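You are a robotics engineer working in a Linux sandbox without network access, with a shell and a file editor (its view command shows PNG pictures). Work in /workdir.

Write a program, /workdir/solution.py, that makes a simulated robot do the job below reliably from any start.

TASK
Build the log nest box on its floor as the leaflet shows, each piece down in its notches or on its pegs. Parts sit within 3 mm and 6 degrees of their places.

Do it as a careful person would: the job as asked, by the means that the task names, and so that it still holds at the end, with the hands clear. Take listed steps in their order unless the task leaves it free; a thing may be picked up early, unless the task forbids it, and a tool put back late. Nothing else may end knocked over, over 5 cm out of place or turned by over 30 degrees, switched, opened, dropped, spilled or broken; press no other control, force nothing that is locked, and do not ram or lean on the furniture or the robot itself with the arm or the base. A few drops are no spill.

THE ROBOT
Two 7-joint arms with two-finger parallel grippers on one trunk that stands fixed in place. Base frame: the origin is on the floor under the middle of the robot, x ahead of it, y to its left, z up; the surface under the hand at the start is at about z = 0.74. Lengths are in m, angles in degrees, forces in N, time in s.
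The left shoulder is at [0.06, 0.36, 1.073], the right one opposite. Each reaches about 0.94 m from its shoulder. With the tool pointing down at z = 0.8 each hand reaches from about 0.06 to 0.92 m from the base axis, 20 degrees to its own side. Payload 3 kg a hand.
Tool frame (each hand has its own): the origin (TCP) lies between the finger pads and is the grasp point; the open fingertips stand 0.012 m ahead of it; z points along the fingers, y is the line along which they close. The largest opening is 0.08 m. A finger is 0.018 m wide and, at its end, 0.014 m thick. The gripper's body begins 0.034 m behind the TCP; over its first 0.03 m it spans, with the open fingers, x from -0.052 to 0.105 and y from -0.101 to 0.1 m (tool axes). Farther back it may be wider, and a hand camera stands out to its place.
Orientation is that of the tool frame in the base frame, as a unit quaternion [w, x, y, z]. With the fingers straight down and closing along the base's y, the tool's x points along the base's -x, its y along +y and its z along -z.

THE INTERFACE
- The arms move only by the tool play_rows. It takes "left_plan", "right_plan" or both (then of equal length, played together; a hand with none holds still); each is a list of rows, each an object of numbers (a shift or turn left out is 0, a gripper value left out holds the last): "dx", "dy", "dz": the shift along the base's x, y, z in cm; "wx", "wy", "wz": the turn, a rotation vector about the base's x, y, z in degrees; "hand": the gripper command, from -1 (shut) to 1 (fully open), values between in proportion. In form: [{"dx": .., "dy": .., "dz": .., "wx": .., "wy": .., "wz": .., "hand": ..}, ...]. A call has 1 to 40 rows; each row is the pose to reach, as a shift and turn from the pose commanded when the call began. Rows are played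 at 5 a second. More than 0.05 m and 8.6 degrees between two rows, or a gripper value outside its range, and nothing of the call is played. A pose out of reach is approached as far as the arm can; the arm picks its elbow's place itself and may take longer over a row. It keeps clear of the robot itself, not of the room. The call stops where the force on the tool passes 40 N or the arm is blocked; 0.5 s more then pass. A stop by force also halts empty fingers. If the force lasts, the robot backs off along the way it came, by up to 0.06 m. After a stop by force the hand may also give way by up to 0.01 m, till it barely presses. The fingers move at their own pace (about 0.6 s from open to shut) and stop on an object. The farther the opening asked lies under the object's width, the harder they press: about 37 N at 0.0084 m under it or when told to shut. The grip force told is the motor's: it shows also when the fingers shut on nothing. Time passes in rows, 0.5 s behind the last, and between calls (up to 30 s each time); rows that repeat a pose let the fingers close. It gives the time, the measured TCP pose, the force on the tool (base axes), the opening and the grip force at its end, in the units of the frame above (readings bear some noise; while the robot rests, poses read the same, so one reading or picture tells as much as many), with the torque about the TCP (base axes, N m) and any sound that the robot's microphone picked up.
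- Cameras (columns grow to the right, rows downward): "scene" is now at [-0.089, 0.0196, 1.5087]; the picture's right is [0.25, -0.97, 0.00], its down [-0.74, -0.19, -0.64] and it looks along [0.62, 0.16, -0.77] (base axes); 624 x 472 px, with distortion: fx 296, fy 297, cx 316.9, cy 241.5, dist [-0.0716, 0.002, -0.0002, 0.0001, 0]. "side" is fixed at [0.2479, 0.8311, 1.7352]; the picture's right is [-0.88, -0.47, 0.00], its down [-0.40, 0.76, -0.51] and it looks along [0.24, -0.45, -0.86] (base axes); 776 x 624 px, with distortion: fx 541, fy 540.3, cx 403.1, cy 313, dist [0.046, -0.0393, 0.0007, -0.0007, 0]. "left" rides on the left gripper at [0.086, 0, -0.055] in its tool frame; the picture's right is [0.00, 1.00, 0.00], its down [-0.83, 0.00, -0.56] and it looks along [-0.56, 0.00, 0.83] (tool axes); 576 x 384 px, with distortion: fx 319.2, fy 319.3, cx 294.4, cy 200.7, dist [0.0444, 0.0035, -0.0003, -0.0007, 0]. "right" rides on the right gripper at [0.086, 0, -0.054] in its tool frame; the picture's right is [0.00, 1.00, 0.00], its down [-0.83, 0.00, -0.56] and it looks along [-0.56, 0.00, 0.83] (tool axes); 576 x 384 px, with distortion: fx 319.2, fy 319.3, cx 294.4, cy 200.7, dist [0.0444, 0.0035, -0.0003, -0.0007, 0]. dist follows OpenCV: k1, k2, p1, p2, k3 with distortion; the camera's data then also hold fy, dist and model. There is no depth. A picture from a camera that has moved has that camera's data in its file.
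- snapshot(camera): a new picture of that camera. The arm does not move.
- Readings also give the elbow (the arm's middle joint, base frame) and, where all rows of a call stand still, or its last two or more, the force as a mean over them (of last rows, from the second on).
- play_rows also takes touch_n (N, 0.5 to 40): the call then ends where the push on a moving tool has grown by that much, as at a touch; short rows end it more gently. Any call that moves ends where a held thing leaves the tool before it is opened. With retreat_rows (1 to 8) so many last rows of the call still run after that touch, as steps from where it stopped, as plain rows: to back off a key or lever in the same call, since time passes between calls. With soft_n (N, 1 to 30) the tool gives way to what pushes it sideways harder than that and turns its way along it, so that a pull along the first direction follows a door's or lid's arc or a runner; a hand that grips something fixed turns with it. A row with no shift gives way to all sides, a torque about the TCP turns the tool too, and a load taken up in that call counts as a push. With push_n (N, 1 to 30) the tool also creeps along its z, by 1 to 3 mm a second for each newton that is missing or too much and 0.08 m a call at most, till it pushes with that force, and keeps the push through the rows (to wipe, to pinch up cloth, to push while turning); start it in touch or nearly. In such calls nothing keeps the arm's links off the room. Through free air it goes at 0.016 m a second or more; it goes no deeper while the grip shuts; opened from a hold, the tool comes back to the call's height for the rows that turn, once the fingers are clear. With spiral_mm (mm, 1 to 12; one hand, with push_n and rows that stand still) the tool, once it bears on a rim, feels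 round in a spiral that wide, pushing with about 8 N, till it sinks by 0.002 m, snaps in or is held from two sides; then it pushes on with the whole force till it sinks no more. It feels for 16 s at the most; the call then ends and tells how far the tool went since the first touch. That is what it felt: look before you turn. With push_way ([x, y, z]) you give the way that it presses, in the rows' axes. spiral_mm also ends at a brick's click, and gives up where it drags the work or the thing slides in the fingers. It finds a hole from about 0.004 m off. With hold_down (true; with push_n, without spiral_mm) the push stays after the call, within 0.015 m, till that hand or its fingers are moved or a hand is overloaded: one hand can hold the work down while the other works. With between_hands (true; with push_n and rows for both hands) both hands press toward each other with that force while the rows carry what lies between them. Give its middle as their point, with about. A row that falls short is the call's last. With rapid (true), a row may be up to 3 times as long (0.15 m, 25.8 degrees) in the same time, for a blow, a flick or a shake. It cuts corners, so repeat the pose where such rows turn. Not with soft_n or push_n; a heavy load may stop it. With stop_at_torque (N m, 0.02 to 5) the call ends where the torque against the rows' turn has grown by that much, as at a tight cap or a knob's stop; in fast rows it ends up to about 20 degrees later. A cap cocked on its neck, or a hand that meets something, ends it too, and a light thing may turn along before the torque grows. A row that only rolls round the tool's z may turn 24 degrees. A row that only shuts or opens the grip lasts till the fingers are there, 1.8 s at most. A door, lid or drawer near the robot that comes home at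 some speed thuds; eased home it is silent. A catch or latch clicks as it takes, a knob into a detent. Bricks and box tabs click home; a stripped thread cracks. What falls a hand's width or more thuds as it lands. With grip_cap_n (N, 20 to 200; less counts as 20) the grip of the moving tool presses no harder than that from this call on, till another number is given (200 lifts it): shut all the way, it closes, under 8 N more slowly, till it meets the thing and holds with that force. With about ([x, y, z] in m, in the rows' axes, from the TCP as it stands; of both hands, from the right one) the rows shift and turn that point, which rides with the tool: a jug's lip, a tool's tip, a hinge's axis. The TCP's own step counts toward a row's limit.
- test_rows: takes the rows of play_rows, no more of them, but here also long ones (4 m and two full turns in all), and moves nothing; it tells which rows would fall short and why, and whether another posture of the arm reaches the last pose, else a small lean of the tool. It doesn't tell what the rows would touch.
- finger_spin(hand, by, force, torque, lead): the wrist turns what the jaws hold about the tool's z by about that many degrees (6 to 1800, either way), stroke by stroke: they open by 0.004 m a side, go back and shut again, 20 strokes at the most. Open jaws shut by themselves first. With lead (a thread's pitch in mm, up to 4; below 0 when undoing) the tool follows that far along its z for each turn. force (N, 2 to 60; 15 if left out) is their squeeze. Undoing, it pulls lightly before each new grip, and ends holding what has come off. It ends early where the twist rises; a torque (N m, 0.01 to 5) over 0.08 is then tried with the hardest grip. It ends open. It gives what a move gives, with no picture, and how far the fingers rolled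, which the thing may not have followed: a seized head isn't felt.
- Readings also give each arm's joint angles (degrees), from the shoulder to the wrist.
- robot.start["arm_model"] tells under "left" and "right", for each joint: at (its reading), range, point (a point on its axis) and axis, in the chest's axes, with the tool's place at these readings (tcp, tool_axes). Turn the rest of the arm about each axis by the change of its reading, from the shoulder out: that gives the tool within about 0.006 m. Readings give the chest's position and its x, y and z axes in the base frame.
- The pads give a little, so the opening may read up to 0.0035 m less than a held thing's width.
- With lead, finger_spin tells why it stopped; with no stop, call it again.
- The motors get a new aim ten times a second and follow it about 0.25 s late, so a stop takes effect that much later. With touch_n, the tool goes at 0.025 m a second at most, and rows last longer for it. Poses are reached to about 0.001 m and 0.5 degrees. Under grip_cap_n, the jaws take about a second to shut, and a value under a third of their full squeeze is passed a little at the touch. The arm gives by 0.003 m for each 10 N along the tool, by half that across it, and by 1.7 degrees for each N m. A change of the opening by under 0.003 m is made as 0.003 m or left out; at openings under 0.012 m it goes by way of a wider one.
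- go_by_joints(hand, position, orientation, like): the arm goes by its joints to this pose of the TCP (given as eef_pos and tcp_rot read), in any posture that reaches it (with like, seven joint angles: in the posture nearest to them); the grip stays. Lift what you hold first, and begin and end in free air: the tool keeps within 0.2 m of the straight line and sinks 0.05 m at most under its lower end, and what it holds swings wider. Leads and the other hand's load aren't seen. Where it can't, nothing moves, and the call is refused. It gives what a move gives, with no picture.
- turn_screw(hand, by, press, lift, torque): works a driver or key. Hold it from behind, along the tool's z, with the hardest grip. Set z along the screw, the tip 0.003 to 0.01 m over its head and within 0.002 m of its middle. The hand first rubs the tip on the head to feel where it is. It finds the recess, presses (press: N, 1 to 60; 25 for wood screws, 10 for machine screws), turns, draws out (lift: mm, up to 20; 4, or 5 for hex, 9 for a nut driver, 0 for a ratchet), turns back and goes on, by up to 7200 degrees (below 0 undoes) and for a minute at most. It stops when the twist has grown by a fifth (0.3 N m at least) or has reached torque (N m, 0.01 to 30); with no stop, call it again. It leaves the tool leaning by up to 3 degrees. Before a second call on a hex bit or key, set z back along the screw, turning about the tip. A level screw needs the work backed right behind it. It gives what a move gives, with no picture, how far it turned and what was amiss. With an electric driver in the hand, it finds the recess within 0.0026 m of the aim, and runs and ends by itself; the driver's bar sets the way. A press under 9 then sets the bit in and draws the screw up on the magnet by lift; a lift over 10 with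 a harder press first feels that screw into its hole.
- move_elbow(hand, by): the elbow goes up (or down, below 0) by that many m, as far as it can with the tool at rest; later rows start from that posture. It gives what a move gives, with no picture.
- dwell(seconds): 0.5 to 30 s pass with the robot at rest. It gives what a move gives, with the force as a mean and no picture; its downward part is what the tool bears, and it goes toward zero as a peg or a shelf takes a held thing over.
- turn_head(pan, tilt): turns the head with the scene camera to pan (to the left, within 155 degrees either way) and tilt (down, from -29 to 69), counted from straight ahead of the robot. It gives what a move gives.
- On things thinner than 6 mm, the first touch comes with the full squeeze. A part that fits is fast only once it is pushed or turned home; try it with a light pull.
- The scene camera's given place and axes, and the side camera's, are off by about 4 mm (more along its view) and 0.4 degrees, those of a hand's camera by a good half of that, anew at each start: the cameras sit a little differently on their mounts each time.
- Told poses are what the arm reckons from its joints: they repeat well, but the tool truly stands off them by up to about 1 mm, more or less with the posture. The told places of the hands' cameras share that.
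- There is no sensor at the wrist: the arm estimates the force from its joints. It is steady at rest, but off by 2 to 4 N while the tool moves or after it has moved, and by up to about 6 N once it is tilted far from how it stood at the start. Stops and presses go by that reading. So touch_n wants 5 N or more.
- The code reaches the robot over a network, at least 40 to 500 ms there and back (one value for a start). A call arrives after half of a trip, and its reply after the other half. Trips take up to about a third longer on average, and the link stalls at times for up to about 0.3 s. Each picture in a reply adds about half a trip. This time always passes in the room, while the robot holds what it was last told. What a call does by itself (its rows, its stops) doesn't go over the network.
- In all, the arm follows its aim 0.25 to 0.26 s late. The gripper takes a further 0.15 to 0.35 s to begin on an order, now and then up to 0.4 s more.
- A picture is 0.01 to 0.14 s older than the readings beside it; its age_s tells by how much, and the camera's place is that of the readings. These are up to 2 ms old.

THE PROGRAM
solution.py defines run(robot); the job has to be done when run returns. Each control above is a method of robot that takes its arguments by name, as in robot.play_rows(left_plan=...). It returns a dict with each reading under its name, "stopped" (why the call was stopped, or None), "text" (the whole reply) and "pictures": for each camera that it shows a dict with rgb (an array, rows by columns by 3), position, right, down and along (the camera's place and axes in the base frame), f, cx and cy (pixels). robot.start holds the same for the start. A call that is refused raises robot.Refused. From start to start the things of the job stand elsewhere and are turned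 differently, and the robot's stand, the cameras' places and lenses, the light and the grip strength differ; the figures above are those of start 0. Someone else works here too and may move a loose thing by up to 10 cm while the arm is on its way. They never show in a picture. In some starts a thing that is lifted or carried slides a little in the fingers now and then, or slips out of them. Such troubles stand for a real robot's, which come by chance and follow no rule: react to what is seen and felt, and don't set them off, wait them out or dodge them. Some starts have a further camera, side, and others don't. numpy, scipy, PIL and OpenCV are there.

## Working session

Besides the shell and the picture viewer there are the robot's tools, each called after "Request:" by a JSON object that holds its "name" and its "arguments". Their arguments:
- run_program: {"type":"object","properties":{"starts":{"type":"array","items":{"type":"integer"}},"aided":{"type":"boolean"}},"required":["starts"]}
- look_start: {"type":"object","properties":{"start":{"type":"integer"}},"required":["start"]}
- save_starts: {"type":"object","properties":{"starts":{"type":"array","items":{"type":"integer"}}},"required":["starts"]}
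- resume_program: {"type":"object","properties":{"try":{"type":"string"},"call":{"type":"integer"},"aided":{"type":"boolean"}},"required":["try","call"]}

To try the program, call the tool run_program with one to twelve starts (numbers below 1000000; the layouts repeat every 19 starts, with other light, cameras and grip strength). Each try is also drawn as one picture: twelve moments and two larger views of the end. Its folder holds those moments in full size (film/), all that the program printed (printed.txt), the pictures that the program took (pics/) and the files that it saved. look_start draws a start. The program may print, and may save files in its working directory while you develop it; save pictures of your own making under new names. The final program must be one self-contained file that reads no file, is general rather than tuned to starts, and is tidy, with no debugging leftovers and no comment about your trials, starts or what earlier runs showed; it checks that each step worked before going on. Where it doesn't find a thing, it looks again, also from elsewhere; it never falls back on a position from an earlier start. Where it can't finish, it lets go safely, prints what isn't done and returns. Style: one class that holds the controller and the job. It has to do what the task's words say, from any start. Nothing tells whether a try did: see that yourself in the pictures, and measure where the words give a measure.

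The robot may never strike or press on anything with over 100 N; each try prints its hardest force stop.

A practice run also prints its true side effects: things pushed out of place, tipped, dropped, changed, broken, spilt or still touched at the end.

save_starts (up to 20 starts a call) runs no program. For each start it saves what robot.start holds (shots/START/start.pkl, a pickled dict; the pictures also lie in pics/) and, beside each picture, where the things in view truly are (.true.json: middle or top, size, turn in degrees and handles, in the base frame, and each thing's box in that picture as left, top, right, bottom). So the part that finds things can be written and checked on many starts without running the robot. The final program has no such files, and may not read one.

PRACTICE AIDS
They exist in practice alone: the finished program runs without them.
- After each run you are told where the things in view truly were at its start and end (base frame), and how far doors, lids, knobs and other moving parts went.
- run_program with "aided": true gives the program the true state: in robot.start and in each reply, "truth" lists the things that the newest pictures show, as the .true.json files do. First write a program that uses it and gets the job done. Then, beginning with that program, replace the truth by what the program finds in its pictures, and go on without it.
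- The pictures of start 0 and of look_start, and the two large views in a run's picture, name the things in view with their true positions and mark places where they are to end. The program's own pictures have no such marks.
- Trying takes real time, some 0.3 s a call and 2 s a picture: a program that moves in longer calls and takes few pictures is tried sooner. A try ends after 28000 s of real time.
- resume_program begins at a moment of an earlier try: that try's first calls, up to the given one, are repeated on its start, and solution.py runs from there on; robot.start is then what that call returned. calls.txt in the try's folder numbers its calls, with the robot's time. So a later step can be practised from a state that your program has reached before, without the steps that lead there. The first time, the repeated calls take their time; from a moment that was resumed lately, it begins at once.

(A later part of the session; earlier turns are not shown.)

```bash
cd /workdir; cat src/a_*.py src/b_*.py
```

```text
"""Builds the log nest box of the leaflet with two arms and their hand cameras.

Poses are 4 x 4 matrices in the base frame, in metres; shapes are drawn in millimetres.
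"""
from collections import Counter
from functools import cache, partial
from itertools import chain, islice, product
from types import SimpleNamespace as Record

import cv2
import numpy as np
from numpy.linalg import inv, norm
from scipy.ndimage import gaussian_filter1d
from scipy.spatial import ConvexHull
from scipy.spatial.transform import Rotation

MM = 1e-3
TABLE = 0.74
UP = (0, 0, 1)
HANDS = ("left", "right")


def changed(record, **fields):
    return Record(**{**vars(record), **fields})


def cheapest(records, count=None):
    return sorted(records, key=lambda record: record.cost)[:count]


def other_than(hand):
    return HANDS[hand == "left"]


# ---------------------------------------------------------------- poses

def frame(x=0.0, y=0.0, z=0.0, yaw=0.0, pitch=0.0, roll=0.0):
    pose = np.eye(4)
    pose[:3, :3] = Rotation.from_euler("ZYX", [yaw, pitch, roll], degrees=True).as_matrix()
    pose[:3, 3] = x, y, z
    return pose


def twist(motion):
    """The pose made of a shift and a rotation vector."""
    pose = frame(*motion[:3])
    pose[:3, :3] = Rotation.from_rotvec(motion[3:]).as_matrix()
    return pose


def untwist(pose):
    return np.r_[pose[:3, 3], Rotation.from_matrix(pose[:3, :3]).as_rotvec()]


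def raised(pose, distance, way=UP):
    return frame(*np.multiply(way, distance * MM)) @ pose


def apply(pose, points):
    return points @ pose[:3, :3].T + pose[:3, 3]


def apart(a, b):
    """Distance and angle (degrees) between two poses."""
    motion = untwist(inv(a) @ b)
    return norm(motion[:3]), np.degrees(norm(motion[3:]))


def spread(x, y, z, roll, pitch, yaw):
    """How far a pose may be off along and about its own axes, from mm and degrees."""
    return np.r_[np.multiply([x, y, z], MM), np.radians([roll, pitch, yaw])]


# ---------------------------------------------------------------- shapes

def box(x0, x1, y0, y1, z0, z1):
    return np.array([[[x0, y0, z], [x1, y0, z], [x1, y1, z], [x0, y1, z]] for z in (z0, z1)], float)


def lathe(*profile):
    angle = np.linspace(0, 2 * np.pi, 20, endpoint=False)
    return np.array([np.c_[r * np.cos(angle), r * np.sin(angle), 0 * angle + z] for r, z in profile])


def prism(section, half_depth):
    """An outline in x and z, drawn out along y."""
    return np.array([[(x, y, z) for x, z in section] for y in (-half_depth, half_depth)], float)


def peg(height):
    return lathe((3.75, 0), (3.75, height - 1.3), (2.5, height))


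def log_body(length, notch, half=False):
    """Rings of a notched log along x, and the convex solids that fill it."""
    z = np.array([0, 3, 5.5, 7.5, 9, 10, 10.6, 10.9, 11])
    y = (11 ** 3 - z ** 3) ** (1 / 3)
    y, z = np.r_[y, -y[-2::-1]], np.r_[z, z[-2::-1]]
    if not half:
        y, z = np.r_[y, -y[1:-1]], np.r_[z, -z[1:-1]]
    cut = np.clip(z, -5.5, 5.5)
    flare, flat = abs(z - cut) * 2 / 5.5, 0 * z
    end = [(notch - 11.35 - flare, y, z), (notch - 11.35 + flat, y, cut), (notch + 11.35 + flat, y, cut),
           (notch + 11.35 + flare, y, z), (length / 2 - 1.5 + flat, y, z), (length / 2 + flat, 0.86 * y, 0.86 * z)]
    end = np.transpose(end, (0, 2, 1))
    rings = np.concatenate([end[::-1] * [-1, 1, 1], end])
    coarse = rings[:, ::2]
    return rings, [coarse[[0, 2]], coarse[[3, 8]], coarse[[5, 6]], coarse[[9, 11]]]


def edge_samples(rings, step):
    """Points on the edges of a lofted body: place, direction and the normals of the two faces."""
    after = np.roll(rings, -1, axis=1)
    caps = [np.broadcast_to(np.cross(a, b).sum(0), rings[:1].shape)
            for a, b in ((after[0], rings[0]), (rings[-1], after[-1]))]
    faces = np.concatenate([caps[0], np.cross(after[:-1] - rings[1:], after[1:] - rings[:-1]), caps[1]])
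    faces *= np.sign(caps[1][0, 0] @ (rings[-1] - rings[0]).mean(0))
    faces /= norm(faces, axis=2, keepdims=True) + 1e-9
    pairs = ((rings, rings[:-1]), (after, rings[1:]), (faces[:-1], faces[1:-1]),
             (faces[1:], np.roll(faces[1:-1], 1, axis=1)))
    start, end, one, other = (np.vstack([a.reshape(-1, 3), b.reshape(-1, 3)]) for a, b in pairs)
    length = norm(end - start, axis=1)
    real = (length > 1e-3) & (norm(one, axis=1) * norm(other, axis=1) > 0.5) & ((one * other).sum(1) < 0.99999)
    count = np.ceil(length / step).astype(int) * real
    i = np.repeat(np.arange(len(count)), count)
    share = (np.arange(len(i)) - (count.cumsum() - count)[i] + 0.5) / count[i]
    along = (end - start)[i]
    return (start[i] + along * share[:, None]) * MM, along / count[i, None] * MM, one[i], other[i]


def make_shape(bodies, solids, step=2.5):
    """Edge samples for fitting, convex solids for hiding, and a cloud of surface points for clearances."""
    points, pieces, one, other = map(np.vstack, zip(*(edge_samples(rings, step) for rings in bodies)))
    low, high = points.min(0), points.max(0)
    hulls = [ConvexHull(s.reshape(-1, 3) * MM) for s in (box(*np.c_[low, high].ravel() / MM), *solids)]
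    planes = [np.unique(hull.equations.round(7), axis=0) for hull in hulls]
    blend = np.array([(i, j, 30 - i - j) for i in range(31) for j in range(31 - i)]) / 30
    skin = np.vstack([points] + [(blend @ hull.points[hull.simplices]).reshape(-1, 3) for hull in hulls[1:]])
    _, sparse = np.unique(np.round(skin / (2.2 * step * MM)) @ [1e6, 1e3, 1], return_index=True)
    return Record(points=points, pieces=pieces, normals=(one, other), sharp=(one * other).sum(1) < 0.8,
                  low=low, high=high, bounds=planes[0], solids=planes[1:], cloud=skin[sparse])


def make_shapes():
    long, long_solids = log_body(188, 66)
    short, short_solids = log_body(152, 48)
    spike = peg(14) + [0, 0, 11]

    board = box(-105, 105, -85, 85, 0, 20)
    sill, sill_solids = log_body(152, 48, half=True)
    sills = [[s[..., [1, 0, 2]] + [x, 0, 20] for x in (-66, 66)] for s in (sill, *sill_solids)]

    notch = [(34.4, 0), (36.65, 5.5), (59.35, 5.5), (61.6, 0)]
    side = notch + [(76, 0), (76, 12.7), (13.3, 61.6), (12.2, 61.6), (11.4, 56)]
    gable = prism(side + [(-x, z) for x, z in side[::-1]], 11)
    slope, pin = gable[:, [1, 2, 5, 6, 8]], apply(frame(52.7, 0, 30.8, pitch=38), peg(12.3))
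    pins = [pin, pin * [-1, 1, 1]]

    panel = [box(-98, 98, -50, 50, 0, 6), box(-45, 45, -7, 7, 6, 19.5)]
    holes = [lathe((4.9, 0), (4.9, 6)) + [x, 0, 0] for x in (-66, 66)]
    chimney = lathe((10, 0), (10, 34), (12.5, 34.1), (12.5, 36), (0.3, 43.5))
    stand = prism([(0, 0), (125, 270), (250, 0)], 210)
    return {
        "floor": make_shape([board, *sills[0]], [board, *sum(sills[1:], [])]),
        "long log": make_shape([long], long_solids),
        "short log": make_shape([short], short_solids),
        "ridge": make_shape([long, spike], [*long_solids, spike]),
        "gable": make_shape([gable, *pins], [gable[:, [0, 8, 9, 17]], slope, slope * [-1, 1, 1], *pins]),
        "roof": make_shape(panel + holes, panel),
        "chimney": make_shape([chimney], [chimney[:2], chimney[2:]], step=1.5),
        "leaflet": make_shape([stand], [stand], step=5),
    }


SHAPES = make_shapes()
LOGS = ("long log", "short log", "ridge")
UPRIGHT = frame()


def make_part(kind, pose):
    return Record(kind=kind, shape=SHAPES[kind], pose=pose)


def sort_of(part):
    """The kind that a part is sought as: the ridge looks like a long log."""
    return part.kind.replace("ridge", "long log")


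@cache
def lies(kind):
    """The ways in which a part can lie on the table."""
    if kind == "chimney":
        return [UPRIGHT, frame(pitch=86), frame(pitch=-86)]
    return [UPRIGHT, frame(roll=90), frame(roll=-90)] if kind in (*LOGS, "gable") else [UPRIGHT]


def lie_of(part):
    return max(lies(part.kind), key=lambda lie: lie[2, :3] @ part.pose[2, :3])


def level(part):
    """The part's frame without its lie, so that z points up."""
    return part.pose @ inv(lie_of(part))


def heading(pose):
    return np.degrees(np.arctan2(pose[1, 0], pose[0, 0]))


def resting(kind, x, y, yaw, lie=UPRIGHT):
    """The pose of a part that lies on the table."""
    return frame(x, y, TABLE - (SHAPES[kind].points @ lie[2, :3]).min(), yaw) @ lie


def settled(part):
    """The pose that the part would have if it lay flat on the table where it is."""
    return resting(part.kind, *part.pose[:2, 3], heading(level(part)), lie_of(part))


def astray(part, pose):
    """How far each point of the part is from where it would be at that pose."""
    return norm(apply(part.pose - pose, part.shape.cloud), axis=1)


def askew(part):
    """Whether the part leans or lies on something else."""
    return astray(part, settled(part)).mean() > 2.5 * MM


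def cloud_of(parts):
    return np.vstack([np.zeros((0, 3))] + [apply(part.pose, part.shape.cloud) for part in parts])


def without(parts, *left_out):
    return [part for part in parts if all(part is not other for other in left_out)]


def distance(part, other):
    return norm((part.pose - other.pose)[:2, 3])


def core_of(shape):
    """Points a little way under a shape's surface."""
    return 0.8 * shape.cloud + 0.2 * shape.cloud.mean(0)


def clashes(part, others):
    """Whether a good share of the part lies within the others."""
    core = apply(part.pose, core_of(part.shape)[::3])
    inside = np.zeros(len(core), bool)
    for other in others:
        for solid in other.shape.solids if distance(part, other) < 0.4 else ():
            inside |= (apply(inv(other.pose), core) @ solid[:, :3].T + solid[:, 3] < 0).all(1)
    return inside.mean() > 0.15


def leaflet_steps():
    """The pieces in the leaflet's order, each with its place in the floor's frame."""
    steps = []
    for course in range(7):
        z = (31.1 + 11.1 * course) * MM
        for side in (-1, 1):
            steps.append(("short log", frame(side * 66 * MM, 0, z, 90)) if course % 2 else
                         ("long log", frame(0, side * 48 * MM, z)))
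    steps += [("gable", frame(side * 66 * MM, 0, 97.8 * MM, 90)) for side in (-1, 1)]
    steps += [("ridge", frame(z=159.4 * MM))]
    steps += [("roof", frame(0, side * 53.7 * MM, 127.9 * MM, roll=-side * 38)) for side in (-1, 1)]
    return steps + [("chimney", frame(z=170.4 * MM))]


STEPS = leaflet_steps()


# ---------------------------------------------------------------- fitting shapes to pictures

MOUNT = spread(3, 3, 3, 0.3, 0.3, 0.3)
IN_HAND = spread(3, 0.4, 2, 0.7, 3, 0.4)
SWING = spread(2, 0.8, 1.5, 0.5, 2.2, 0.5)


def make_view(picture, hand, tool, width):
    """A hand camera's picture with its lens, its told place and the pixels that the fingers leave free."""
    told = np.eye(4)
    told[:3] = np.transpose([picture[key] for key in ("right", "down", "along", "position")])
    told = twist(untwist(told))
    view = Record(hand=hand, told=told, pose=told, rgb=np.asarray(picture["rgb"]),
                  focal=np.array([picture["f"], picture.get("fy", picture["f"])]),
                  centre=np.array([picture["cx"], picture["cy"]]), dist=picture.get("dist", np.zeros(5)))
    view.light = (view.rgb / np.float32(255)) ** 1.5
    view.free = np.ones(view.rgb.shape[:2], np.uint8)
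    gap = width / MM / 2
    for side, (thick, top, tip) in product((-1, 1), ((17, -8, 13), (32, -36, -8))):
        finger = box(-11, 11, side * (gap - 1), side * (gap + thick), top, tip).reshape(-1, 3) * MM
        corners = project(view, apply(tool, finger)).astype(np.int32)
        cv2.fillConvexPoly(view.free, cv2.convexHull(corners), 0)
    return view


def shrunk(view):
    """The view at half its size, for things so near that their edges are soft."""
    light = cv2.resize(cv2.GaussianBlur(view.light, (0, 0), 0.5), None, fx=0.5, fy=0.5, interpolation=cv2.INTER_AREA)
    return changed(view, light=light, free=view.free[::2, ::2], focal=view.focal / 2, centre=view.centre / 2 - 0.25)


def project(view, points):
    """Pixels of points; what lies behind the camera or far aside lands outside the picture."""
    local = apply(inv(view.pose), points)
    x, y = (np.clip(local[..., i] / np.maximum(local[..., 2], 1e-6), -1.5, 1.5) for i in (0, 1))
    k1, k2, p1, p2, k3 = view.dist
    r = x * x + y * y
    gain = 1 + r * (k1 + r * (k2 + r * k3))
    bent = [x * gain + 2 * p1 * x * y + p2 * (r + 2 * x * x), y * gain + 2 * p2 * x * y + p1 * (r + 2 * y * y)]
    return np.stack(bent, -1) * view.focal + view.centre


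def sample(image, pixels, outside=None):
    mode = cv2.BORDER_REPLICATE if outside is None else cv2.BORDER_CONSTANT
    return cv2.remap(image, pixels.astype(np.float32), None, cv2.INTER_LINEAR, borderMode=mode, borderValue=outside)


def pierces(planes, eye, points):
    """Whether the lines from the eye to the points pass through a convex solid."""
    near, far = (p @ planes[:, :3].T + planes[:, 3] + 0.2 * MM for p in (points, eye))
    with np.errstate(divide="ignore", invalid="ignore"):
        cross = near / (near - far)
    enter = np.where(near > 0, np.where(far <= 0, cross, np.inf), 0).max(1)
    leave = np.where(far > 0, np.where(near <= 0, cross, -np.inf), 1).min(1)
    return enter < leave


def in_sight(view, points, scene):
    """Indices of the points that lie in the picture, hidden by neither a finger nor a part of the scene."""
    pixels = project(view, points)
    i = np.flatnonzero(((pixels > 4) & (pixels < np.subtract(view.free.shape[::-1], 5))).all(1))
    i = i[view.free[pixels[i, 1].astype(int), pixels[i, 0].astype(int)] > 0]
    for part in scene:
        into = inv(part.pose)
        eye, local = apply(into, view.pose[:3, 3]), apply(into, points[i])
        near = np.flatnonzero(pierces(part.shape.bounds, eye, local))
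        if len(near):
            i = np.delete(i, near[np.any([pierces(s, eye, local[near]) for s in part.shape.solids], 0)])
    return i


def outline(view, part, scene):
    """Indices of the part's edge samples that should show as edges in the picture."""
    shape = part.shape
    sight = apply(inv(part.pose), view.pose[:3, 3]) - shape.points
    one, other = ((normals * sight).sum(1) > 0 for normals in shape.normals)
    i = np.flatnonzero((one != other) | (one & shape.sharp))
    return i[in_sight(view, apply(part.pose, shape.points[i]), [part] + [p for p in scene if p is not part])]


def find_edges(view, points, pieces, radius):
    """Looks across each projected edge piece for the picture's edge."""
    pixels = project(view, points)
    along = project(view, points + pieces / 2) - project(view, points - pieces / 2)
    length = norm(along, axis=1) + 1e-9
    along /= length[:, None]
    across = along[:, ::-1] * [1, -1]
    steps = np.arange(-radius - 2, radius + 2.1, 0.5)
    lines = pixels[:, None] + across[:, None] * steps[:, None]
    profile = sum(sample(view.light, lines + k * along[:, None]) for k in (-1, 0, 1)) / 3
    slope = 2 * norm(gaussian_filter1d(profile, 1.4, axis=1, order=1), axis=2)
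    peaks = (slope >= np.roll(slope, 1, 1)) & (slope > np.roll(slope, -1, 1)) & (abs(steps) <= radius)
< truncated lines 366-402 >
... :3].T for p, i in shown[v][b]])
            edges = find_edges(view, points, pieces, radius)
            slots, effect = [b], leverage(parts[0].pose, points, edges.gradient)
            if mounts:
                slots += [len(bodies) + HANDS.index(view.hand), len(bodies) + len(HANDS) + v]
                effect = np.hstack([effect, np.tile(-leverage(view.pose, points, edges.gradient), 2)])
            blocks.append((np.add.outer(np.multiply(slots, 6), range(6)).ravel(), effect, edges))
        step = np.zeros(moved.size)
        for power in (0, 1, 1, 2, 2, 2):
            matrix, pull = np.diag(trust), -trust * moved.ravel()
            for columns, effect, edges in blocks:
                miss = (edges.offset - effect @ step[columns]) / max(0.5, radius / 4)
                weighted = effect.T * edges.strength * edges.share / (1 + miss ** 2) ** power / max(1, radius / 3) ** 2
                matrix[np.ix_(columns, columns)] += weighted @ effect
                pull[columns] += weighted @ edges.offset
            step = np.linalg.solve(matrix, pull)
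        moved += step.reshape(-1, 6)
        for (parts, _), motion in zip(bodies, step.reshape(-1, 6)):
            shift = parts[0].pose @ twist(motion) @ inv(parts[0].pose)
            for part in parts:
                part.pose = shift @ part.pose
        if mounts:
            mounts.update(zip(HANDS, map(twist, moved[len(bodies):])))
            for view, drift in zip(views, moved[-len(views):]):
                view.pose = view.told @ mounts[view.hand] @ twist(drift)


def agreement(views, part, scene, among=None):
    """The share of the part's visible edges (or of some among them) that the pictures bear out, and their amount."""
    found = total = 0.0
    for view in views:
        i = outline(view, part, scene)
        i = i if among is None else i[among[i]]
        if len(i):
            pieces = part.shape.pieces[i] @ part.pose[:3, :3].T
            edges = find_edges(view, apply(part.pose, part.shape.points[i]), pieces, 2)
            found += (edges.share * edges.strength * (abs(edges.offset) < 1.3)).sum()
            total += edges.share.sum()
    return found / max(total, 1.0), total


def joint_agreement(views, parts, scene):
    """The same share for several parts together; it tends to a half where little of them shows."""
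    shares, amounts = np.transpose([agreement(views, part, scene) for part in parts])
    return (shares @ amounts + 8) / (amounts.sum() + 17)


def bareness(views, piece, below, scene):
    """The share of those edges of the parts below that the piece would hide, and that show all the same."""
    def tally(scene):
        shares, amounts = np.transpose([agreement(views, part, scene) for part in below])
        return np.array([shares @ amounts, amounts.sum()])
    found, total = tally(scene) - tally(scene + [piece])
    return (found + 1) / (total + 3)


def likeness(views, part, scene):
    """How well the pictures bear out a part: its lengthwise edges and the others count alike."""
    lengthwise = abs(part.shape.pieces[:, 0]) > 0.99 * norm(part.shape.pieces, axis=1)
    shares = [agreement(views, part, scene, among) for among in (lengthwise, ~lengthwise)]
    return np.mean([share for share, amount in shares if amount > 4] or [0])


def peg_likeness(views, pose, scene):
    """How well the pictures bear out the ridge's peg on a long log at that pose."""
    ridge = make_part("ridge", pose)
    share, amount = agreement(best_views(views, ridge), ridge, scene, ridge.shape.points[:, 2] > 12.5 * MM)
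    return share * amount / (amount + 4)


def fit_held(view, part, tool):
    """Fits a held part, which may have sunk or swung in the fingers, from many poses, and keeps the likeliest fit."""
    seat, coarse, fits = inv(tool) @ part.pose, shrunk(view), []
    down = tool[:3, :3] @ (tool[2, :3] * [-1, 0, -1]) / norm(tool[2, [0, 2]])
    for k, offset in enumerate(np.random.default_rng(0).normal(size=(32, 6)) * SWING):
        part.pose = raised(tool, 2 * (k % 8), down) @ twist(offset * (k >= 8)) @ seat
        if k >= 8:
            fit([coarse], [([part], IN_HAND)], [], (6, 4, 3))
        fit([view], [([part], IN_HAND)], [], (5, 3, 2, 2))
        moved = part.pose @ inv(seat)
        sunk = max((moved - tool)[:3, 3] @ down / MM, 0)
        strangeness = norm(untwist(inv(raised(tool, sunk, down)) @ moved) / SWING) ** 2 + 1.2 * np.sqrt(sunk)
        fits.append((agreement([view], part, [])[0] - 0.015 * strangeness, part.pose))
    part.pose = max(fits, key=lambda pair: pair[0])[1]


def best_views(views, part, count=5):
    """The views that show most of a part."""
    def shown(view):
        points = cloud_of([part])[::10]
        return len(in_sight(view, points, [])) / norm(view.pose[:3, 3] - points.mean(0))
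    return sorted(views, key=shown)[-count:]


def likeliest_fit(views, guesses, leeway, scene):
    """Fits each guess, and gives the one that the pictures bear out best, with its likeness."""
    best = Record(likeness=0)
    for part in guesses:
        near = best_views(views, part)
        fit(near, [([part], leeway(part))], scene, (8, 6, 4, 3, 2))
        part.likeness = likeness(near, part, scene)
        if part.likeness > best.likeness and not clashes(part, scene):
            best = part
    return best


# ---------------------------------------------------------------- finding parts on the table

CELL = 2 * MM
GRID = np.stack(np.meshgrid(np.arange(0.12, 1.1, CELL), np.arange(-0.7, 1.08, CELL), indexing="ij"), -1)


def grid_at(height):
    return np.dstack([GRID, np.full(GRID.shape[:2], TABLE + height * MM)])


def ramp(values, zero, one):
    return np.clip((values - zero) / (one - zero), 0, 1)


def colours(view):
    """How much each pixel looks like wood, roof, chimney, paper and bare table, judged against the table's colour."""
    tone = np.log(cv2.GaussianBlur(view.rgb.astype(np.float32), (0, 0), 0.7) + 8)
    middle = project(view, grid_at(0)[70:400:4, 130:750:4])
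    spots = sample(tone, middle)[sample(view.free, middle, 0) > 0]
    tone -= np.median(spots[spots[:, 1] < np.percentile(spots[:, 1], 60)], axis=0)
    bright, red, blue = tone[..., 1], tone[..., 0] - tone[..., 1], tone[..., 2] - tone[..., 1]
    return {
        "wood": ramp(bright - 2 * blue, 0.4, 0.8) * ramp(red, -0.45, -0.3) * ramp(blue, 0.14, 0.06),
        "green": ramp(red, -0.3, -0.5) * ramp(blue, -0.3, -0.15),
        "black": ramp(blue - red, 0.15, 0.35) * ramp(bright, 0.6, 0.3) * ramp(red, -0.6, -0.45),
        "paper": cv2.morphologyEx(ramp(bright, 0.5, 0.8) * ramp(blue, -0.02, 0.08), cv2.MORPH_CLOSE, np.ones((7, 7))),
        "bare": ramp(np.hypot(red, blue), 0.22, 0.14) * ramp(bright, 0.8, 0.6),
    }


def plan_of(views, colour, height):
    """A map of that colour on the level at that height (mm), from all views, the steep ones counting most."""
    points = grid_at(height)
    total, weights = np.zeros(GRID.shape[:2], np.float32), np.full(GRID.shape[:2], 1e-6, np.float32)
    for view in views:
        pixels, sight = project(view, points), view.pose[:3, 3] - points
        weight = sample(view.free, pixels, 0) * (sight[..., 2] / norm(sight, axis=2)) ** 8
        total += weight * sample(view.colours[colour], pixels)
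        weights += weight
    return total / weights


def stencil(half_length, half_width, yaw):
    """A filter that answers to a filled rectangle (mm) with an empty surround."""
    reach = int((np.hypot(half_length, half_width) + 10) * MM / CELL)
    x, y = np.mgrid[-reach:reach + 1, -reach:reach + 1] * CELL / MM
    c, s = np.cos(np.radians(yaw)), np.sin(np.radians(yaw))
    u, v = abs(c * x + s * y) - half_length, abs(c * y - s * x) - half_width
    zones = (np.maximum(u, v) < -1, (abs(v - 6) < 3) & (u < 0), (abs(u - 6) < 3) & (v < 0))
    return sum(weight * zone / zone.sum() for weight, zone in zip((1, -0.5, -0.5), zones)).astype(np.float32)


# kind: colour, and sections as (height, half length, half width, weight)
SECTIONS = {
    "floor": ("wood", [(15, 105, 85, 1)]),
    "long log": ("wood", [(13, 94, 11, 1)]),
    "short log": ("wood", [(13, 76, 11, 1)]),
    "gable": ("wood", [(13, 76, 11, 0.5), (44, 38, 11, 0.7)]),
    "roof": ("green", [(6, 98, 50, 1)]),
    "chimney": ("black", [(13, 8, 8, 0.5), (36, 10, 10, 0.5)]),
}


def candidates(views, kinds, least):
    """Likely upright parts of these kinds, the likeliest first."""
    plans = {key: plan_of(views, *key) for key in {(SECTIONS[k][0], s[0]) for k in kinds for s in SECTIONS[k][1]}}
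    found = []
    for kind in kinds:
        colour, sections = SECTIONS[kind]
        best, yaws = np.zeros(GRID.shape[:2], np.float32), np.zeros(GRID.shape[:2])
        for yaw in range(0, 180, 180 if kind == "chimney" else 4):
            score = sum(weight * cv2.filter2D(plans[colour, height], -1, stencil(length, width, yaw))
                        for height, length, width, weight in sections)
            yaws[score > best] = yaw
            best = np.maximum(best, score)
        for i, j in np.argwhere((best > least) & (best == cv2.dilate(best, np.ones((15, 15))))):
            found.append((best[i, j], make_part(kind, resting(kind, *GRID[i, j], yaws[i, j]))))
    return [part for _, part in sorted(found, key=lambda pair: -pair[0])]


def hull_of(mask, share):
    """The convex hull of a map's larger patches."""
    rims = cv2.findContours(mask.astype(np.uint8), cv2.RETR_EXTERNAL, cv2.CHAIN_APPROX_SIMPLE)[0]
    if not rims:
        raise RuntimeError("the table or the leaflet was not seen")
    least = share * max(map(cv2.contourArea, rims))
    points = np.vstack([rim for rim in rims if cv2.contourArea(rim) >= least])
    return cv2.fillConvexPoly(np.zeros(mask.shape, np.float32), cv2.convexHull(points), 1)


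def find_ground(views):
    """A map of the table's top."""
    return hull_of(cv2.morphologyEx(plan_of(views, "bare", 0), cv2.MORPH_OPEN, np.ones((25, 25))) > 0.6, 0.15)


def find_leaflet(views, ground):
    """The leaflet on its stand, from the two near corners of its bright patch."""
    paper = GRID[hull_of(plan_of(views, "paper", 2) * ground > 0.5, 0.2) > 0]
    right, left = (paper[(paper @ [1, side * 0.6]).argmin()] for side in (1, -1))
    x, y = left - right
    return make_part("leaflet", resting("leaflet", *(left + right) / 2, np.degrees(np.arctan2(-x, y))))


def cells(points):
    """The maps' indices at these points."""
    index = np.clip(np.round((points[..., :2] - GRID[0, 0]) / CELL), 0, np.subtract(GRID.shape[:2], 1)).astype(int)
    return index[..., 0], index[..., 1]


def height_map(parts):
    """How high the parts stand over each cell of the table."""
    heights, cloud = np.zeros(GRID.shape[:2]), cloud_of(parts)
    np.maximum.at(heights, cells(cloud), cloud[:, 2] - TABLE)
    return cv2.morphologyEx(heights, cv2.MORPH_CLOSE, np.ones((5, 5)))


# ---------------------------------------------------------------- finding a part that fell, however it lies

def edge_field(view, scene):
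    """Each pixel's edge as a vector at twice its angle; edges that the scene accounts for count less."""
    light = cv2.GaussianBlur(view.light, (0, 0), 0.7)
    down, right = np.gradient(light, axis=(0, 1))
    field = np.dstack([(right ** 2 - down ** 2).sum(2), (2 * right * down).sum(2)])
    size = norm(field, axis=2) + 1e-12
    weight = view.free.astype(np.float32)
    for part in scene:
        for pixel in project(view, apply(part.pose, part.shape.points[outline(view, part, scene)])):
            cv2.circle(weight, pixel.round().astype(int), 2, 0.2, -1)
    weight *= ramp(np.sqrt(size) / (light.mean(2) + 0.08), 0.03, 0.15) / size
    return cv2.GaussianBlur(field * weight[..., None], (0, 0), 1.5)


def apply_each(poses, points):
    return points @ poses[:, :3, :3].transpose(0, 2, 1) + poses[:, None, :3, 3]


def dropped(shape, turn, spots, heights):
    """The poses in which a part, turned so, tips to rest over each of the spots."""
    points = apply(turn, shape.cloud)
    middle = points.mean(0)
    points = points[points[:, 2].argsort()] - middle
    feet = points[np.unique(np.round(points[:, :2] / (12 * MM)) @ [1e3, 1], return_index=True)[1]]
    lift = heights[cells(spots[:, None] + feet[:, :2])] - feet[:, 2]
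    slope = np.zeros((len(spots), 2))
    for step in 0.25 * 0.75 ** np.arange(13):
        lever = feet[(lift - slope @ feet[:, :2].T).argmax(1), :2]
        slope += step * lever / np.maximum(norm(lever, axis=1, keepdims=True), 0.04)
    tilts = Rotation.from_rotvec(np.arctan(slope) @ [[0, -1, 0], [1, 0, 0]]).as_matrix()
    poses = np.tile(turn, (len(spots), 1, 1))
    poses[:, :3, :3] = tilts @ turn[:3, :3]
    poses[:, :3, 3] = np.c_[spots, TABLE + (lift - slope @ feet[:, :2].T).max(1)] - tilts @ middle
    return poses


def promise(views, kind, colour, poses):
    """A quick score for many like poses of a part, from its colour and its edges."""
    shape = SHAPES[kind]
    core = core_of(shape)[:: len(shape.cloud) // 8]
    score = np.mean([sample(view.colours[colour], project(view, apply_each(poses, core)), 1) for view in views], (0, 2))
    likely = np.flatnonzero(score > 0.6)
    score *= 0.2
    for view in views if len(likely) else ():
        model = make_part(kind, poses[likely[len(likely) // 2]])
        i = outline(view, model, [])
        i = i[:: len(i) // 30 + 1]
        if len(i):
            start, end = (project(view, apply(model.pose, shape.points[i] + k * shape.pieces[i])) for k in (0, 1))
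            angle = 2 * np.arctan2(*(end - start).T[::-1])
            edges = sample(view.edges, project(view, apply_each(poses[likely], shape.points[i])), 0)
            score[likely] -= (edges * np.c_[np.cos(angle), np.sin(angle)]).sum(2).mean(1) / len(views)
    return score


def fallen_guesses(views, kind, scene, ground):
    """Likely poses of a part that lies on the table or on anything in the scene, the likeliest first."""
    colour, guesses = SECTIONS[kind][0], []
    heights = height_map(scene)
    for view in views:
        view.edges = edge_field(view, scene)
    coloured = np.max([plan_of(views, colour, height) for height in range(10, 200, 24)], axis=0) * ground > 0.6
    places = GRID[::2, ::2][coloured[::2, ::2]]
    tiles = np.round(places / 0.16) @ [1e3, 1]
    for spots in (places[tiles == tile] for tile in np.unique(tiles)):
        near = best_views(views, make_part("floor", resting("floor", *spots.mean(0), 0)))
        slants = (0, 35, -35) if kind in LOGS and heights[cells(spots)].max() > 50 * MM else (0,)
        for lie, slant, yaw in product(lies(kind)[: 2 if kind in LOGS else 3], slants, range(0, 180, 5)):
            poses = dropped(SHAPES[kind], frame(yaw=yaw, pitch=slant) @ lie, spots, heights)
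            score = promise(near, kind, colour, poses)
            guesses += [(score[i], poses[i]) for i in score.argsort()[-2:]]
    return [make_part(kind, pose) for _, pose in sorted(guesses, key=lambda guess: -guess[0])[:80]]
```

```bash
cd /workdir; sed -n 85,140p src/b_vision.py; cat src/c_*.py src/d_*.py
```

```text
    pixels = project(view, points)
    along = project(view, points + pieces / 2) - project(view, points - pieces / 2)
    length = norm(along, axis=1) + 1e-9
    along /= length[:, None]
    across = along[:, ::-1] * [1, -1]
    steps = np.arange(-radius - 2, radius + 2.1, 0.5)
    lines = pixels[:, None] + across[:, None] * steps[:, None]
    profile = sum(sample(view.light, lines + k * along[:, None]) for k in (-1, 0, 1)) / 3
    slope = 2 * norm(gaussian_filter1d(profile, 1.4, axis=1, order=1), axis=2)
    peaks = (slope >= np.roll(slope, 1, 1)) & (slope > np.roll(slope, -1, 1)) & (abs(steps) <= radius)
    best = np.clip((peaks * slope * np.exp(-(steps / radius) ** 2)).argmax(1), 1, len(steps) - 2)
    row = np.arange(len(points))
    before, peak, after = (slope[row, best + k] for k in (-1, 0, 1))
    offset = steps[best] + 0.25 * np.clip((before - after) / np.minimum(before - 2 * peak + after, -1e-9), -1, 1)
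    contrast = peak / (profile[row, best].mean(1) + 0.08) * peaks.any(1)
    gradient = np.stack([((project(view, points + d) - pixels) * across).sum(1) for d in np.eye(3) * 1e-5], 1) / 1e-5
    return Record(offset=offset, strength=np.clip((contrast - 0.03) / 0.12, 0, 1),
                  share=np.minimum(length / 4, 1), gradient=gradient)


def leverage(pose, points, gradient):
    """How the edge offsets change when the points move with a twist of that pose."""
    local = gradient @ pose[:3, :3]
    return np.c_[local, np.cross(apply(inv(pose), points), local)]


def fit(views, bodies, scene, radii, mounts=None):
    """Moves bodies till their edges lie on those in the pictures, searching within ever smaller radii (pixels).

    A body is a list of parts that move as one, with the spread of its first part's pose.
    Given the cameras' mounts, it corrects these too.
    """
    spreads = [s for _, s in bodies]
    moved = np.zeros((len(bodies), 6))
    if mounts:
        spreads += [MOUNT] * len(HANDS) + [MOUNT / 10] * len(views)
        moved = np.vstack([moved, [untwist(mounts[hand]) for hand in HANDS], np.zeros((len(views), 6))])
    trust = 1 / np.concatenate(spreads) ** 2
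    for turn, radius in enumerate(radii):
        if turn % 3 == 0:
            shown = [[[(part, outline(view, part, scene)) for part in parts] for parts, _ in bodies] for view in views]
        blocks = []
        for (v, view), (b, (parts, _)) in product(enumerate(views), enumerate(bodies)):
            points = np.vstack([apply(p.pose, p.shape.points[i]) for p, i in shown[v][b]])
            if len(points) < 8:
                continue
            pieces = np.vstack([p.shape.pieces[i] @ p.pose[:3, :3].T for p, i in shown[v][b]])
            edges = find_edges(view, points, pieces, radius)
            slots, effect = [b], leverage(parts[0].pose, points, edges.gradient)
            if mounts:
                slots += [len(bodies) + HANDS.index(view.hand), len(bodies) + len(HANDS) + v]
                effect = np.hstack([effect, np.tile(-leverage(view.pose, points, edges.gradient), 2)])
            blocks.append((np.add.outer(np.multiply(slots, 6), range(6)).ravel(), effect, edges))
        step = np.zeros(moved.size)
        for power in (0, 1, 1, 2, 2, 2):
            matrix, pull = np.diag(trust), -trust * moved.ravel()


# ---------------------------------------------------------------- the hand and its ways to hold a part

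DOWN = np.diag([-1.0, 1.0, -1.0, 1.0])
WRIST_BACK, WRIST_ASIDE, ARM_LENGTH = 0.207, 0.088, 0.714
# kind: width, height of the grasp point, and its shifts towards the hand's camera to build and to fetch with (mm)
GRASPS = {
    "long log": (22, 4.5, (18, 30, 4, 40, -15), (-35, 85, -85)),
    "short log": (22, 4.5, (3, 14, 24, -12, -24), (67, -67)),
    "ridge": (22, 4.5, (18, 30, 40, -18), (-35, 85, -85)),
    "gable": (22, 51, (0,), ()),
    "roof": (14, 19.5, (0, 15, -15, 28), ()),
    "chimney": (20, 19, (0,), ()),
}
# kind: width, place along the part's upright (mm) and turn (degrees) of the grips for one that lies on its side
SIDE_GRASPS = {"gable": [(56, 28, 0)], "chimney": [(20, 16, 0), (43, 21.5, 90)]}


@cache
def turns(kind):
    """The turns about its own upright that leave a part looking the same."""
    return [frame(yaw=yaw) for yaw in range(0, 360, 30 if kind == "chimney" else 180)]


def hand_boxes(shut, opening):
    """The hand as columns along the tool's z (mm): from x, to x, from |y|, to |y|, and how far ahead each reaches."""
    inner, outer = shut / 2, opening / 2
    fingers = [(-9, 9, inner, outer + 14, 12), (-10, 10, inner, outer + 20, -7), (-11, 11, inner, outer + 27, -14)]
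    body = [(-35, 35, -1, 104, -31), (-55, -30, -1, 21, -42), (30, 116, -1, 21, -41), (-98, 98, -1, 98, -102)]
    return np.array(fingers + body)


def gap_to(cloud, tool, boxes):
    """The least distance (mm, 40 at most) between the hand's columns and the cloud."""
    local = apply(inv(tool), cloud) / MM
    local = local[(abs(local[:, :2]) < 160).all(1) & (local[:, 2] < boxes[:, 4].max() + 40)]
    x, y, z = local[:, :1], abs(local[:, 1:2]), local[:, 2:]
    x0, x1, y0, y1, ahead = boxes.T
    return np.maximum.reduce([x0 - x, x - x1, np.where(y0 < 0, -99, y0 - y), y - y1, z - ahead]).min(initial=40)


def gap_to_table(tool, boxes):
    corners = np.array([(x, y, b[4]) for b in boxes for x in b[:2] for y in (b[3], -b[3])]) * MM
    return (apply(tool, corners)[:, 2].min() - TABLE) / MM


def grips_from_above(width, height, shifts, ends=(), rolls=()):
    """Grips with the hand upright, pitched or rolled. A rough one serves to fetch a part, not to build with."""
    for (rank, shift), pitch, roll in product(enumerate(shifts + ends), (0, 12, -12, 22, -22, 32, 42), (0, *rolls)):
        lean = frame(-shift * MM, 0, 0 if roll else height * MM, roll=roll) @ frame(pitch=pitch)
        tilt = np.radians(abs(pitch))
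        back = 9 * np.tan(tilt) - 12 * (1 / np.cos(tilt) - 1)
        if roll:
            back += height + roll ** 2 / 100 + abs(roll) / 7
        rough = bool(roll or shift in ends)
        cost = 0.4 * rank + abs(pitch) / 8 + abs(roll) / 2 + 8 * rough
        yield Record(pose=lean @ frame(z=back * MM) @ DOWN, width=width, cost=cost, rough=rough)


@cache
def grips(kind, rough=False):
    """Ways to hold a part, upright or fallen, the plainest first. Each has the tool's pose in the part's frame."""
    found = list(grips_from_above(*GRASPS[kind], (7, -7, 12, -12, 16, -16, 20, -20) if kind in LOGS else ()))
    for lie in lies(kind)[1:]:
        if kind in LOGS:
            found += [changed(grip, pose=inv(lie) @ grip.pose, rough=True) for grip in found if grip.pose[2, 2] < -0.5]
        for width, height, yaw in SIDE_GRASPS.get(kind, ()):
            found += [changed(grip, pose=frame(z=height * MM) @ inv(lie) @ frame(yaw=yaw) @ grip.pose, rough=True)
                      for grip in grips_from_above(width, 4.5, (0,))]
    for pitch in (45, -45, 60, -60) if kind == "chimney" else ():
        pose = frame(z=14 * MM, pitch=pitch) @ frame(z=7.5 * MM) @ DOWN
        found.append(Record(pose=pose, width=20, cost=5, rough=False))
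    clear = [grip for grip in cheapest(found) if rough or not grip.rough
             if gap_to(SHAPES[kind].cloud, grip.pose, hand_boxes(grip.width + 12, grip.width + 12)) > 0.8]
    return [changed(grip, hand=hand) for grip in clear for hand in HANDS]


def make_hold(grip, pose, opening, berth):
    """A grip on a part at that pose, with the fingers' opening and the cost of the hand's berth there."""
    return Record(grip=grip, pose=pose, opening=opening, berth=berth, cost=grip.cost + berth)


def grips_of(holds):
    return list({id(hold.grip): hold.grip for hold in holds}.values())


def fingertips(part):
    """Tool poses, in the part's level frame, that set the shut fingertips on a broad face, each with its lean."""
    points = apply(lie_of(part), part.shape.cloud)
    middle, top, end = points[:, 1].mean(), points[abs(points[:, 0]) > 5 * MM, 2].max(), points[:, 0].max() - 12 * MM
    spots = [(x, middle, top) for x in ((20 * MM, -20 * MM, end, -end) if part.kind in LOGS else (0,))]
    if part.kind == "roof":
        spots = [(0, side * 32 * MM, 6 * MM) for side in (1, -1)]
    for spot, yaw, pitch in product(spots, range(0, 360, 90), (0, 28, -28, 42, -42)):
        tips = frame(*spot, yaw, pitch) @ frame(-9 * np.sign(pitch) * MM, 0, 12 * MM) @ DOWN
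        if gap_to(points, raised(tips, 2), hand_boxes(0, 0)) > 0:
            yield tips, abs(pitch)


def slides(part):
    """Paths, in its level frame, along which fingertips on its top can drag a part without tipping it over."""
    flat = part.kind == "roof" or (part.kind == "gable" and lie_of(part) is not UPRIGHT)
    paths = [np.linspace(0, axis * length, 13) for axis in np.eye(3)[: 1 + flat] for length in (12, 30, 60)]
    if part.kind in LOGS:
        # dragged straight sideways a log would roll, so it goes in a zigzag
        paths.append(np.linspace(0, [0, 20, 0], 33) + np.outer(np.resize([0, 5, 10, 5, 0, -5, -10, -5], 33), [1, 0, 0]))
    return [sign * path * MM for path in paths for sign in (1, -1)]


def second_grip(part):
    """How the second hand takes a log or a gable over from the hand that found it on its side."""
    return frame(55 * MM, 0, part.shape.low[2] + 17.5 * MM, pitch=45) @ DOWN


def meeting(part, grip):
    """Where a part is handed over: before the chest, with each hand leaning in from its own side."""
    first, second = grip.pose[:3, 2], second_grip(part)[:3, 2]
    left, up = (second - first) * (1 if grip.hand == "left" else -1), -first - second
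    pose = np.eye(4)
    pose[:3, :3] = [axis / norm(axis) for axis in (np.cross(left, up), left, up)]
    return frame(0.46, 0, TABLE + 0.32, pitch=-25) @ pose


def backed(tool, distance):
    return tool @ frame(z=-distance * MM)


# ---------------------------------------------------------------- the controller and the job

# outward bearing, radius and lean of the hand for the overview; it also waits at the first
LOOKOUTS = ((42, 0.38, 16), (0, 0.38, 24), (-46, 0.4, 20), (-34, 0.67, 8), (-12, 0.67, 8), (10, 0.67, 8), (32, 0.67, 8))
WAITING_JOINTS = [-20, -21, -20, 136, -6, 80, 6]
MOST_SETBACKS, MOST_MOVES, HOPELESS = 7, 20, 40
# height, lengthwise and crosswise shift (mm) from which a piece is lowered, one after the other till it goes down
ATTEMPTS = ((22, 0, 0), (32, 0, 0), (28, 2.5, 0), (32, -2.5, 0), (28, 0, 1.5), (32, 0, -1.5), (28, 5, 0), (32, -5, 0))
# kind: between which heights (mm) above its place a piece that has stopped is pressed, and how
PRESSES = {
    "gable": [(1.1, 4.5, {"push_n": 12})],
    "chimney": [(7, 18, {"push_n": 9}), (7, 18, {"push_n": 9, "spiral_mm": 3})],
}
ON_TABLE = spread(8, 8, 0.4, 0.05, 0.05, 4)
ANYHOW = spread(8, 8, 6, 15, 5, 5)
HOUSE = spread(2, 2, 0.6, 0.08, 0.08, 0.7)
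IN_PLACE = spread(2, 2, 3, 2, 2, 1.5)
PLAY = spread(1, 1, 0.01, 0.001, 0.001, 0.5)


def leeway(part):
    """How far a loose part may be from where it was last seen."""
    return IN_PLACE if askew(part) else np.kron(np.eye(2), abs(lie_of(part)[:3, :3].T)) @ ON_TABLE


class NestBoxBuilder:
    """Finds the parts, and builds them up piece by piece. What goes amiss raises a RuntimeError and is tried anew."""

    def __init__(self, robot):
        self.robot = robot
        self.readings = robot.start
        self.troubles = (RuntimeError, ValueError, robot.Refused)
        arms = robot.start["arm_model"]
        self.shoulders = {h: np.add(robot.start["chest position"], arms[h]["point"][0]) for h in HANDS}
        self.wrist_middles = {h: np.mean(arms[h]["range"][6]) * np.sign(arms[h]["axis"][6][2]) for h in HANDS}
        self.mounts = {hand: np.eye(4) for hand in HANDS}
        self.calibrated = False
        self.house = []
        self.strays = []
        self.aim = np.eye(4)
        self.loose = []
        self.fixtures = []
        self.ground = None
        self.held = None
        self.reaching = None
        self.mishaps = []
        self.setbacks = 0

    # ------------------------------------------------------------ moving

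    def tool(self, hand):
        pose = frame(*self.readings[hand + "_eef_pos"])
        pose[:3, :3] = Rotation.from_quat(np.roll(self.readings[hand + "_tcp_rot"], -1)).as_matrix()
        return pose

    def width(self, hand):
        return self.readings[hand + "_width"] / MM

    def polar(self, hand, tool):
        """A tool pose seen from the shoulder: bearing, radius, height, twist against the bearing, and two leans."""
        x, y, _ = tool[:3, 3] - self.shoulders[hand]
        bearing, middle = np.degrees(np.arctan2(y, x)), self.wrist_middles[hand]
        turned = tool @ DOWN
        yaw = np.degrees(np.arctan2(turned[1, 0] - turned[0, 1], turned[0, 0] + turned[1, 1]))
        lean = np.degrees(untwist(frame(yaw=-yaw) @ turned)[3:5])
        turn = (yaw - bearing - middle + 180) % 360 - 180 + middle
        return np.array([bearing, np.hypot(x, y), tool[2, 3], turn, *lean])

    def from_polar(self, hand, polar):
        bearing, radius, z, yaw, *lean = polar
        return (frame(*self.shoulders[hand][:2], z, bearing) @ frame(radius, yaw=yaw)
                @ twist(np.r_[0, 0, 0, np.radians(lean), 0]) @ DOWN)

    def stretch(self, hand, tool):
        """How far the wrist has to be from the shoulder."""
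        x, y, z = apply(inv(tool), self.shoulders[hand])
        return np.hypot(np.hypot(x, y) - WRIST_ASIDE, z + WRIST_BACK)

    def strain(self, hand, tool):
        """How awkward a pose is for the arm; infinite out of reach."""
        stretch = self.stretch(hand, tool)
        if not 0.2 < stretch < ARM_LENGTH - 0.004:
            return np.inf
        yaw, *lean = self.polar(hand, tool)[3:]
        if abs(yaw - self.wrist_middles[hand]) > 152 + norm(lean) / 3:
            return np.inf
        return 0.03 / (ARM_LENGTH - stretch) + max(0.25 - stretch, 0) * 80 + (yaw / 130) ** 2

    def arm_gap(self, hand, tool, cloud):
        """The least distance (mm) from the cloud to the forearm, which keeps above the wrist's line to the shoulder."""
        wrist = apply(tool, np.array([0, 0, -WRIST_BACK]))
        arm, tall = self.shoulders[hand] - wrist, cloud[cloud[:, 2] > wrist[2] - 0.13] - wrist
        return norm(tall - np.outer(np.clip(tall @ arm / (arm @ arm), 0, 1), arm), axis=1).min(initial=1) / MM - 80

    def rows(self, hand, poses, opening=None):
        start, rows, last = self.tool(hand), [], np.zeros(3)
        for pose in poses:
            turn = Rotation.from_matrix(pose[:3, :3] @ start[:3, :3].T).as_rotvec(degrees=True)
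            last = min(turn, turn * (1 - 360 / max(norm(turn), 1e-9)), key=lambda way: norm(way - last))
            row = dict(zip(("dx", "dy", "dz", "wx", "wy", "wz"), np.r_[(pose - start)[:3, 3] * 100, last].tolist()))
            rows.append(row if opening is None else {**row, "hand": float(np.clip(opening / 40 - 1, -1, 1))})
        return {hand + "_plan": rows}

    def play(self, hand, poses, opening=None, **options):
        """Plays the poses, and tells whether they were played to the end."""
        poses = [*poses, poses[-1]]
        for chunk in np.array_split(poses, -(-len(poses) // 40)):
            self.readings = self.robot.play_rows(**self.rows(hand, chunk, opening), **options)
            if self.held and self.width(self.held.hand) < self.held.width - 6:
                kind, self.held = self.held.part.kind, None
                raise RuntimeError(f"the {kind} left the fingers")
            if self.readings["stopped"]:
                return False
        return True

    def move(self, hand, goal):
        """Moves straight to the goal, by touch if that lies lower, and makes up once for what it falls short."""
        for _ in range(2):
            start = self.tool(hand)
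            length, angle = apart(start, goal)
            count = int(max(length / 0.03, angle / 6)) + 1
            way = untwist(inv(start) @ goal)
            guard = {"touch_n": 8} if start[2, 3] - goal[2, 3] > 0.02 else {}
            if not self.play(hand, [start @ twist(way * (k + 1) / count) for k in range(count)], **guard):
                break
            if apart(self.tool(hand), goal)[0] < 3 * MM:
                return
        raise RuntimeError(f"the {hand} hand did not get where it should")

    def withdraw(self, hand, way=None):
        """Draws the hand back that way, or else along its fingers, gently at first."""
        tool = self.tool(hand)
        self.play(hand, [raised(tool, far, -tool[:3, 2] if way is None else way) for far in (3, 9, 18, 32, 52, 74, 90)])
        self.reaching = None

    def set_fingers(self, hand, opening):
        return self.play(hand, [self.tool(hand)] * 2, opening)

    def scene(self):
        return self.house + self.loose + self.fixtures

    def route(self, hand, start, goal, load=None):
        """Poses that lead over everything, swinging about the shoulder; None if there is no clear way."""
        cloud = cloud_of(without(self.scene(), load and load.part))
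        boxes = hand_boxes(0, 50)
        if load:
            local = apply(inv(load.seat), load.part.shape.cloud) / MM
            boxes = np.vstack([boxes] + [(cut[0, 0], cut[-1, 0], -1, abs(cut[:, 1]).max(), cut[:, 2].max())
                                         for cut in np.array_split(local[local[:, 0].argsort()], 6)])
        a, b = self.polar(hand, start), self.polar(hand, goal)
        wanted = min(28, *(gap_to(cloud, pose, boxes) - 2 for pose in (start, goal)))
        farthest = max(ARM_LENGTH - 0.006, *(self.stretch(hand, pose) for pose in (start, goal))) + 0.002
        ways = product(np.arange(0, 0.25, 0.03), (1, 0.62, 0.5, 0.38))
        for rise, radius in sorted(ways, key=lambda way: way[0] - way[1] / 4):
            nodes = np.array([a, a, a, b, b, b])
            nodes[1:5, 2] = np.maximum(nodes[1:5, 2], min(a[2], b[2]) + rise)
            nodes[2:4, 1] = np.minimum(nodes[2:4, 1], radius)
            poses = []
            for one, other in zip(nodes, nodes[1:]):
                way = abs(other - one)
                length = norm([np.radians(way[0]) * max(one[1], other[1]), way[1], way[2]])
                count = int(np.ceil(max(length / 0.042, norm([abs((other - one)[[0, 3]].sum()), *way[4:]]) / 7)))
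                poses += [self.from_polar(hand, one + (other - one) * (k + 1) / count) for k in range(count)]
            if all(self.stretch(hand, pose) < farthest and gap_to(cloud, pose, boxes) >= wanted
                   and self.arm_gap(hand, pose, cloud) > 0 and gap_to_table(pose, boxes) > 10 for pose in poses):
                return poses or [goal]
        return None

    def travel(self, hand, goal, opening=None, exact=True):
        load = self.held if self.held and self.held.hand == hand else None
        poses = self.route(hand, self.tool(hand), goal, load)
        if poses is None:
            raise RuntimeError(f"no clear way for the {hand} hand")
        if not self.play(hand, poses, opening):
            raise RuntimeError(f"the {hand} hand was stopped on its way ({self.readings['stopped']})")
        if exact and apart(self.tool(hand), goal)[0] > 3 * MM:
            self.move(hand, goal)

    def wound_up(self, hand):
        """Whether the shoulder's first and third joints have turned against each other."""
        joints = self.readings[hand + "_joint angles"]
        return abs(joints[0] - joints[2]) > 45

    def lookout(self, hand, bearing, radius, lean):
        return self.from_polar(hand, (bearing * np.sign(self.shoulders[hand][1]), radius, TABLE + 0.34, 0, 0, lean))

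    def park(self, hand):
        goal = self.lookout(hand, *LOOKOUTS[0])
        if apart(self.tool(hand), goal)[0] > 0.01:
            self.travel(hand, goal, 80, exact=False)
        if self.wound_up(hand):
            orientation = np.roll(Rotation.from_matrix(goal[:3, :3]).as_quat(), 1).tolist()
            self.readings = self.robot.go_by_joints(hand=hand, position=goal[:3, 3].tolist(), orientation=orientation,
                                                    like=WAITING_JOINTS)

    # ------------------------------------------------------------ looking

    def look(self, hand):
        picture = self.robot.snapshot(camera=hand)["pictures"][hand]
        view = make_view(picture, hand, self.tool(hand), self.width(hand) * MM)
        view.pose = view.told @ self.mounts[hand]
        return view

    def look_from(self, hand, poses):
        self.park(other_than(hand))
        views = []
        for pose in poses:
            self.travel(hand, pose, 80, exact=False)
            views.append(self.look(hand))
            views[-1].colours = colours(views[-1])
        return views

    def overview(self):
        """Pictures of the whole table from both hands; after repeated setbacks they are taken from elsewhere."""
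        sway = 6 * (max(self.setbacks - 1, 0) % 3)
        places = [(bearing - sway, radius, lean) for bearing, radius, lean in LOOKOUTS]
        return [view for hand in HANDS for view in self.look_from(hand, [self.lookout(hand, *at) for at in places])]

    def nearer_hand(self, spot):
        return min(HANDS, key=lambda hand: norm(self.shoulders[hand] - spot))

    def close_views(self, hand, spot, back=0.0):
        """Pictures from two sides, and so far back, of a spot or of the nearest one that the hand can get over."""
        bearing, radius = self.polar(hand, frame(*spot[:2]))[:2]
        height, cloud = cloud_of(self.house)[:, 2].max() + 0.12 + back, cloud_of(self.scene())
        over = self.from_polar(hand, (bearing, np.clip(radius, 0.36, 0.68), height, 0, 0, 0))[:3, 3]
        poses = [frame(*over, bearing + yaw) @ frame(-back, pitch=8) @ DOWN for yaw in (-80, 80)]
        return self.look_from(hand, [pose for pose in poses if self.berth(hand, pose, 80, cloud)[0] < 3])
```

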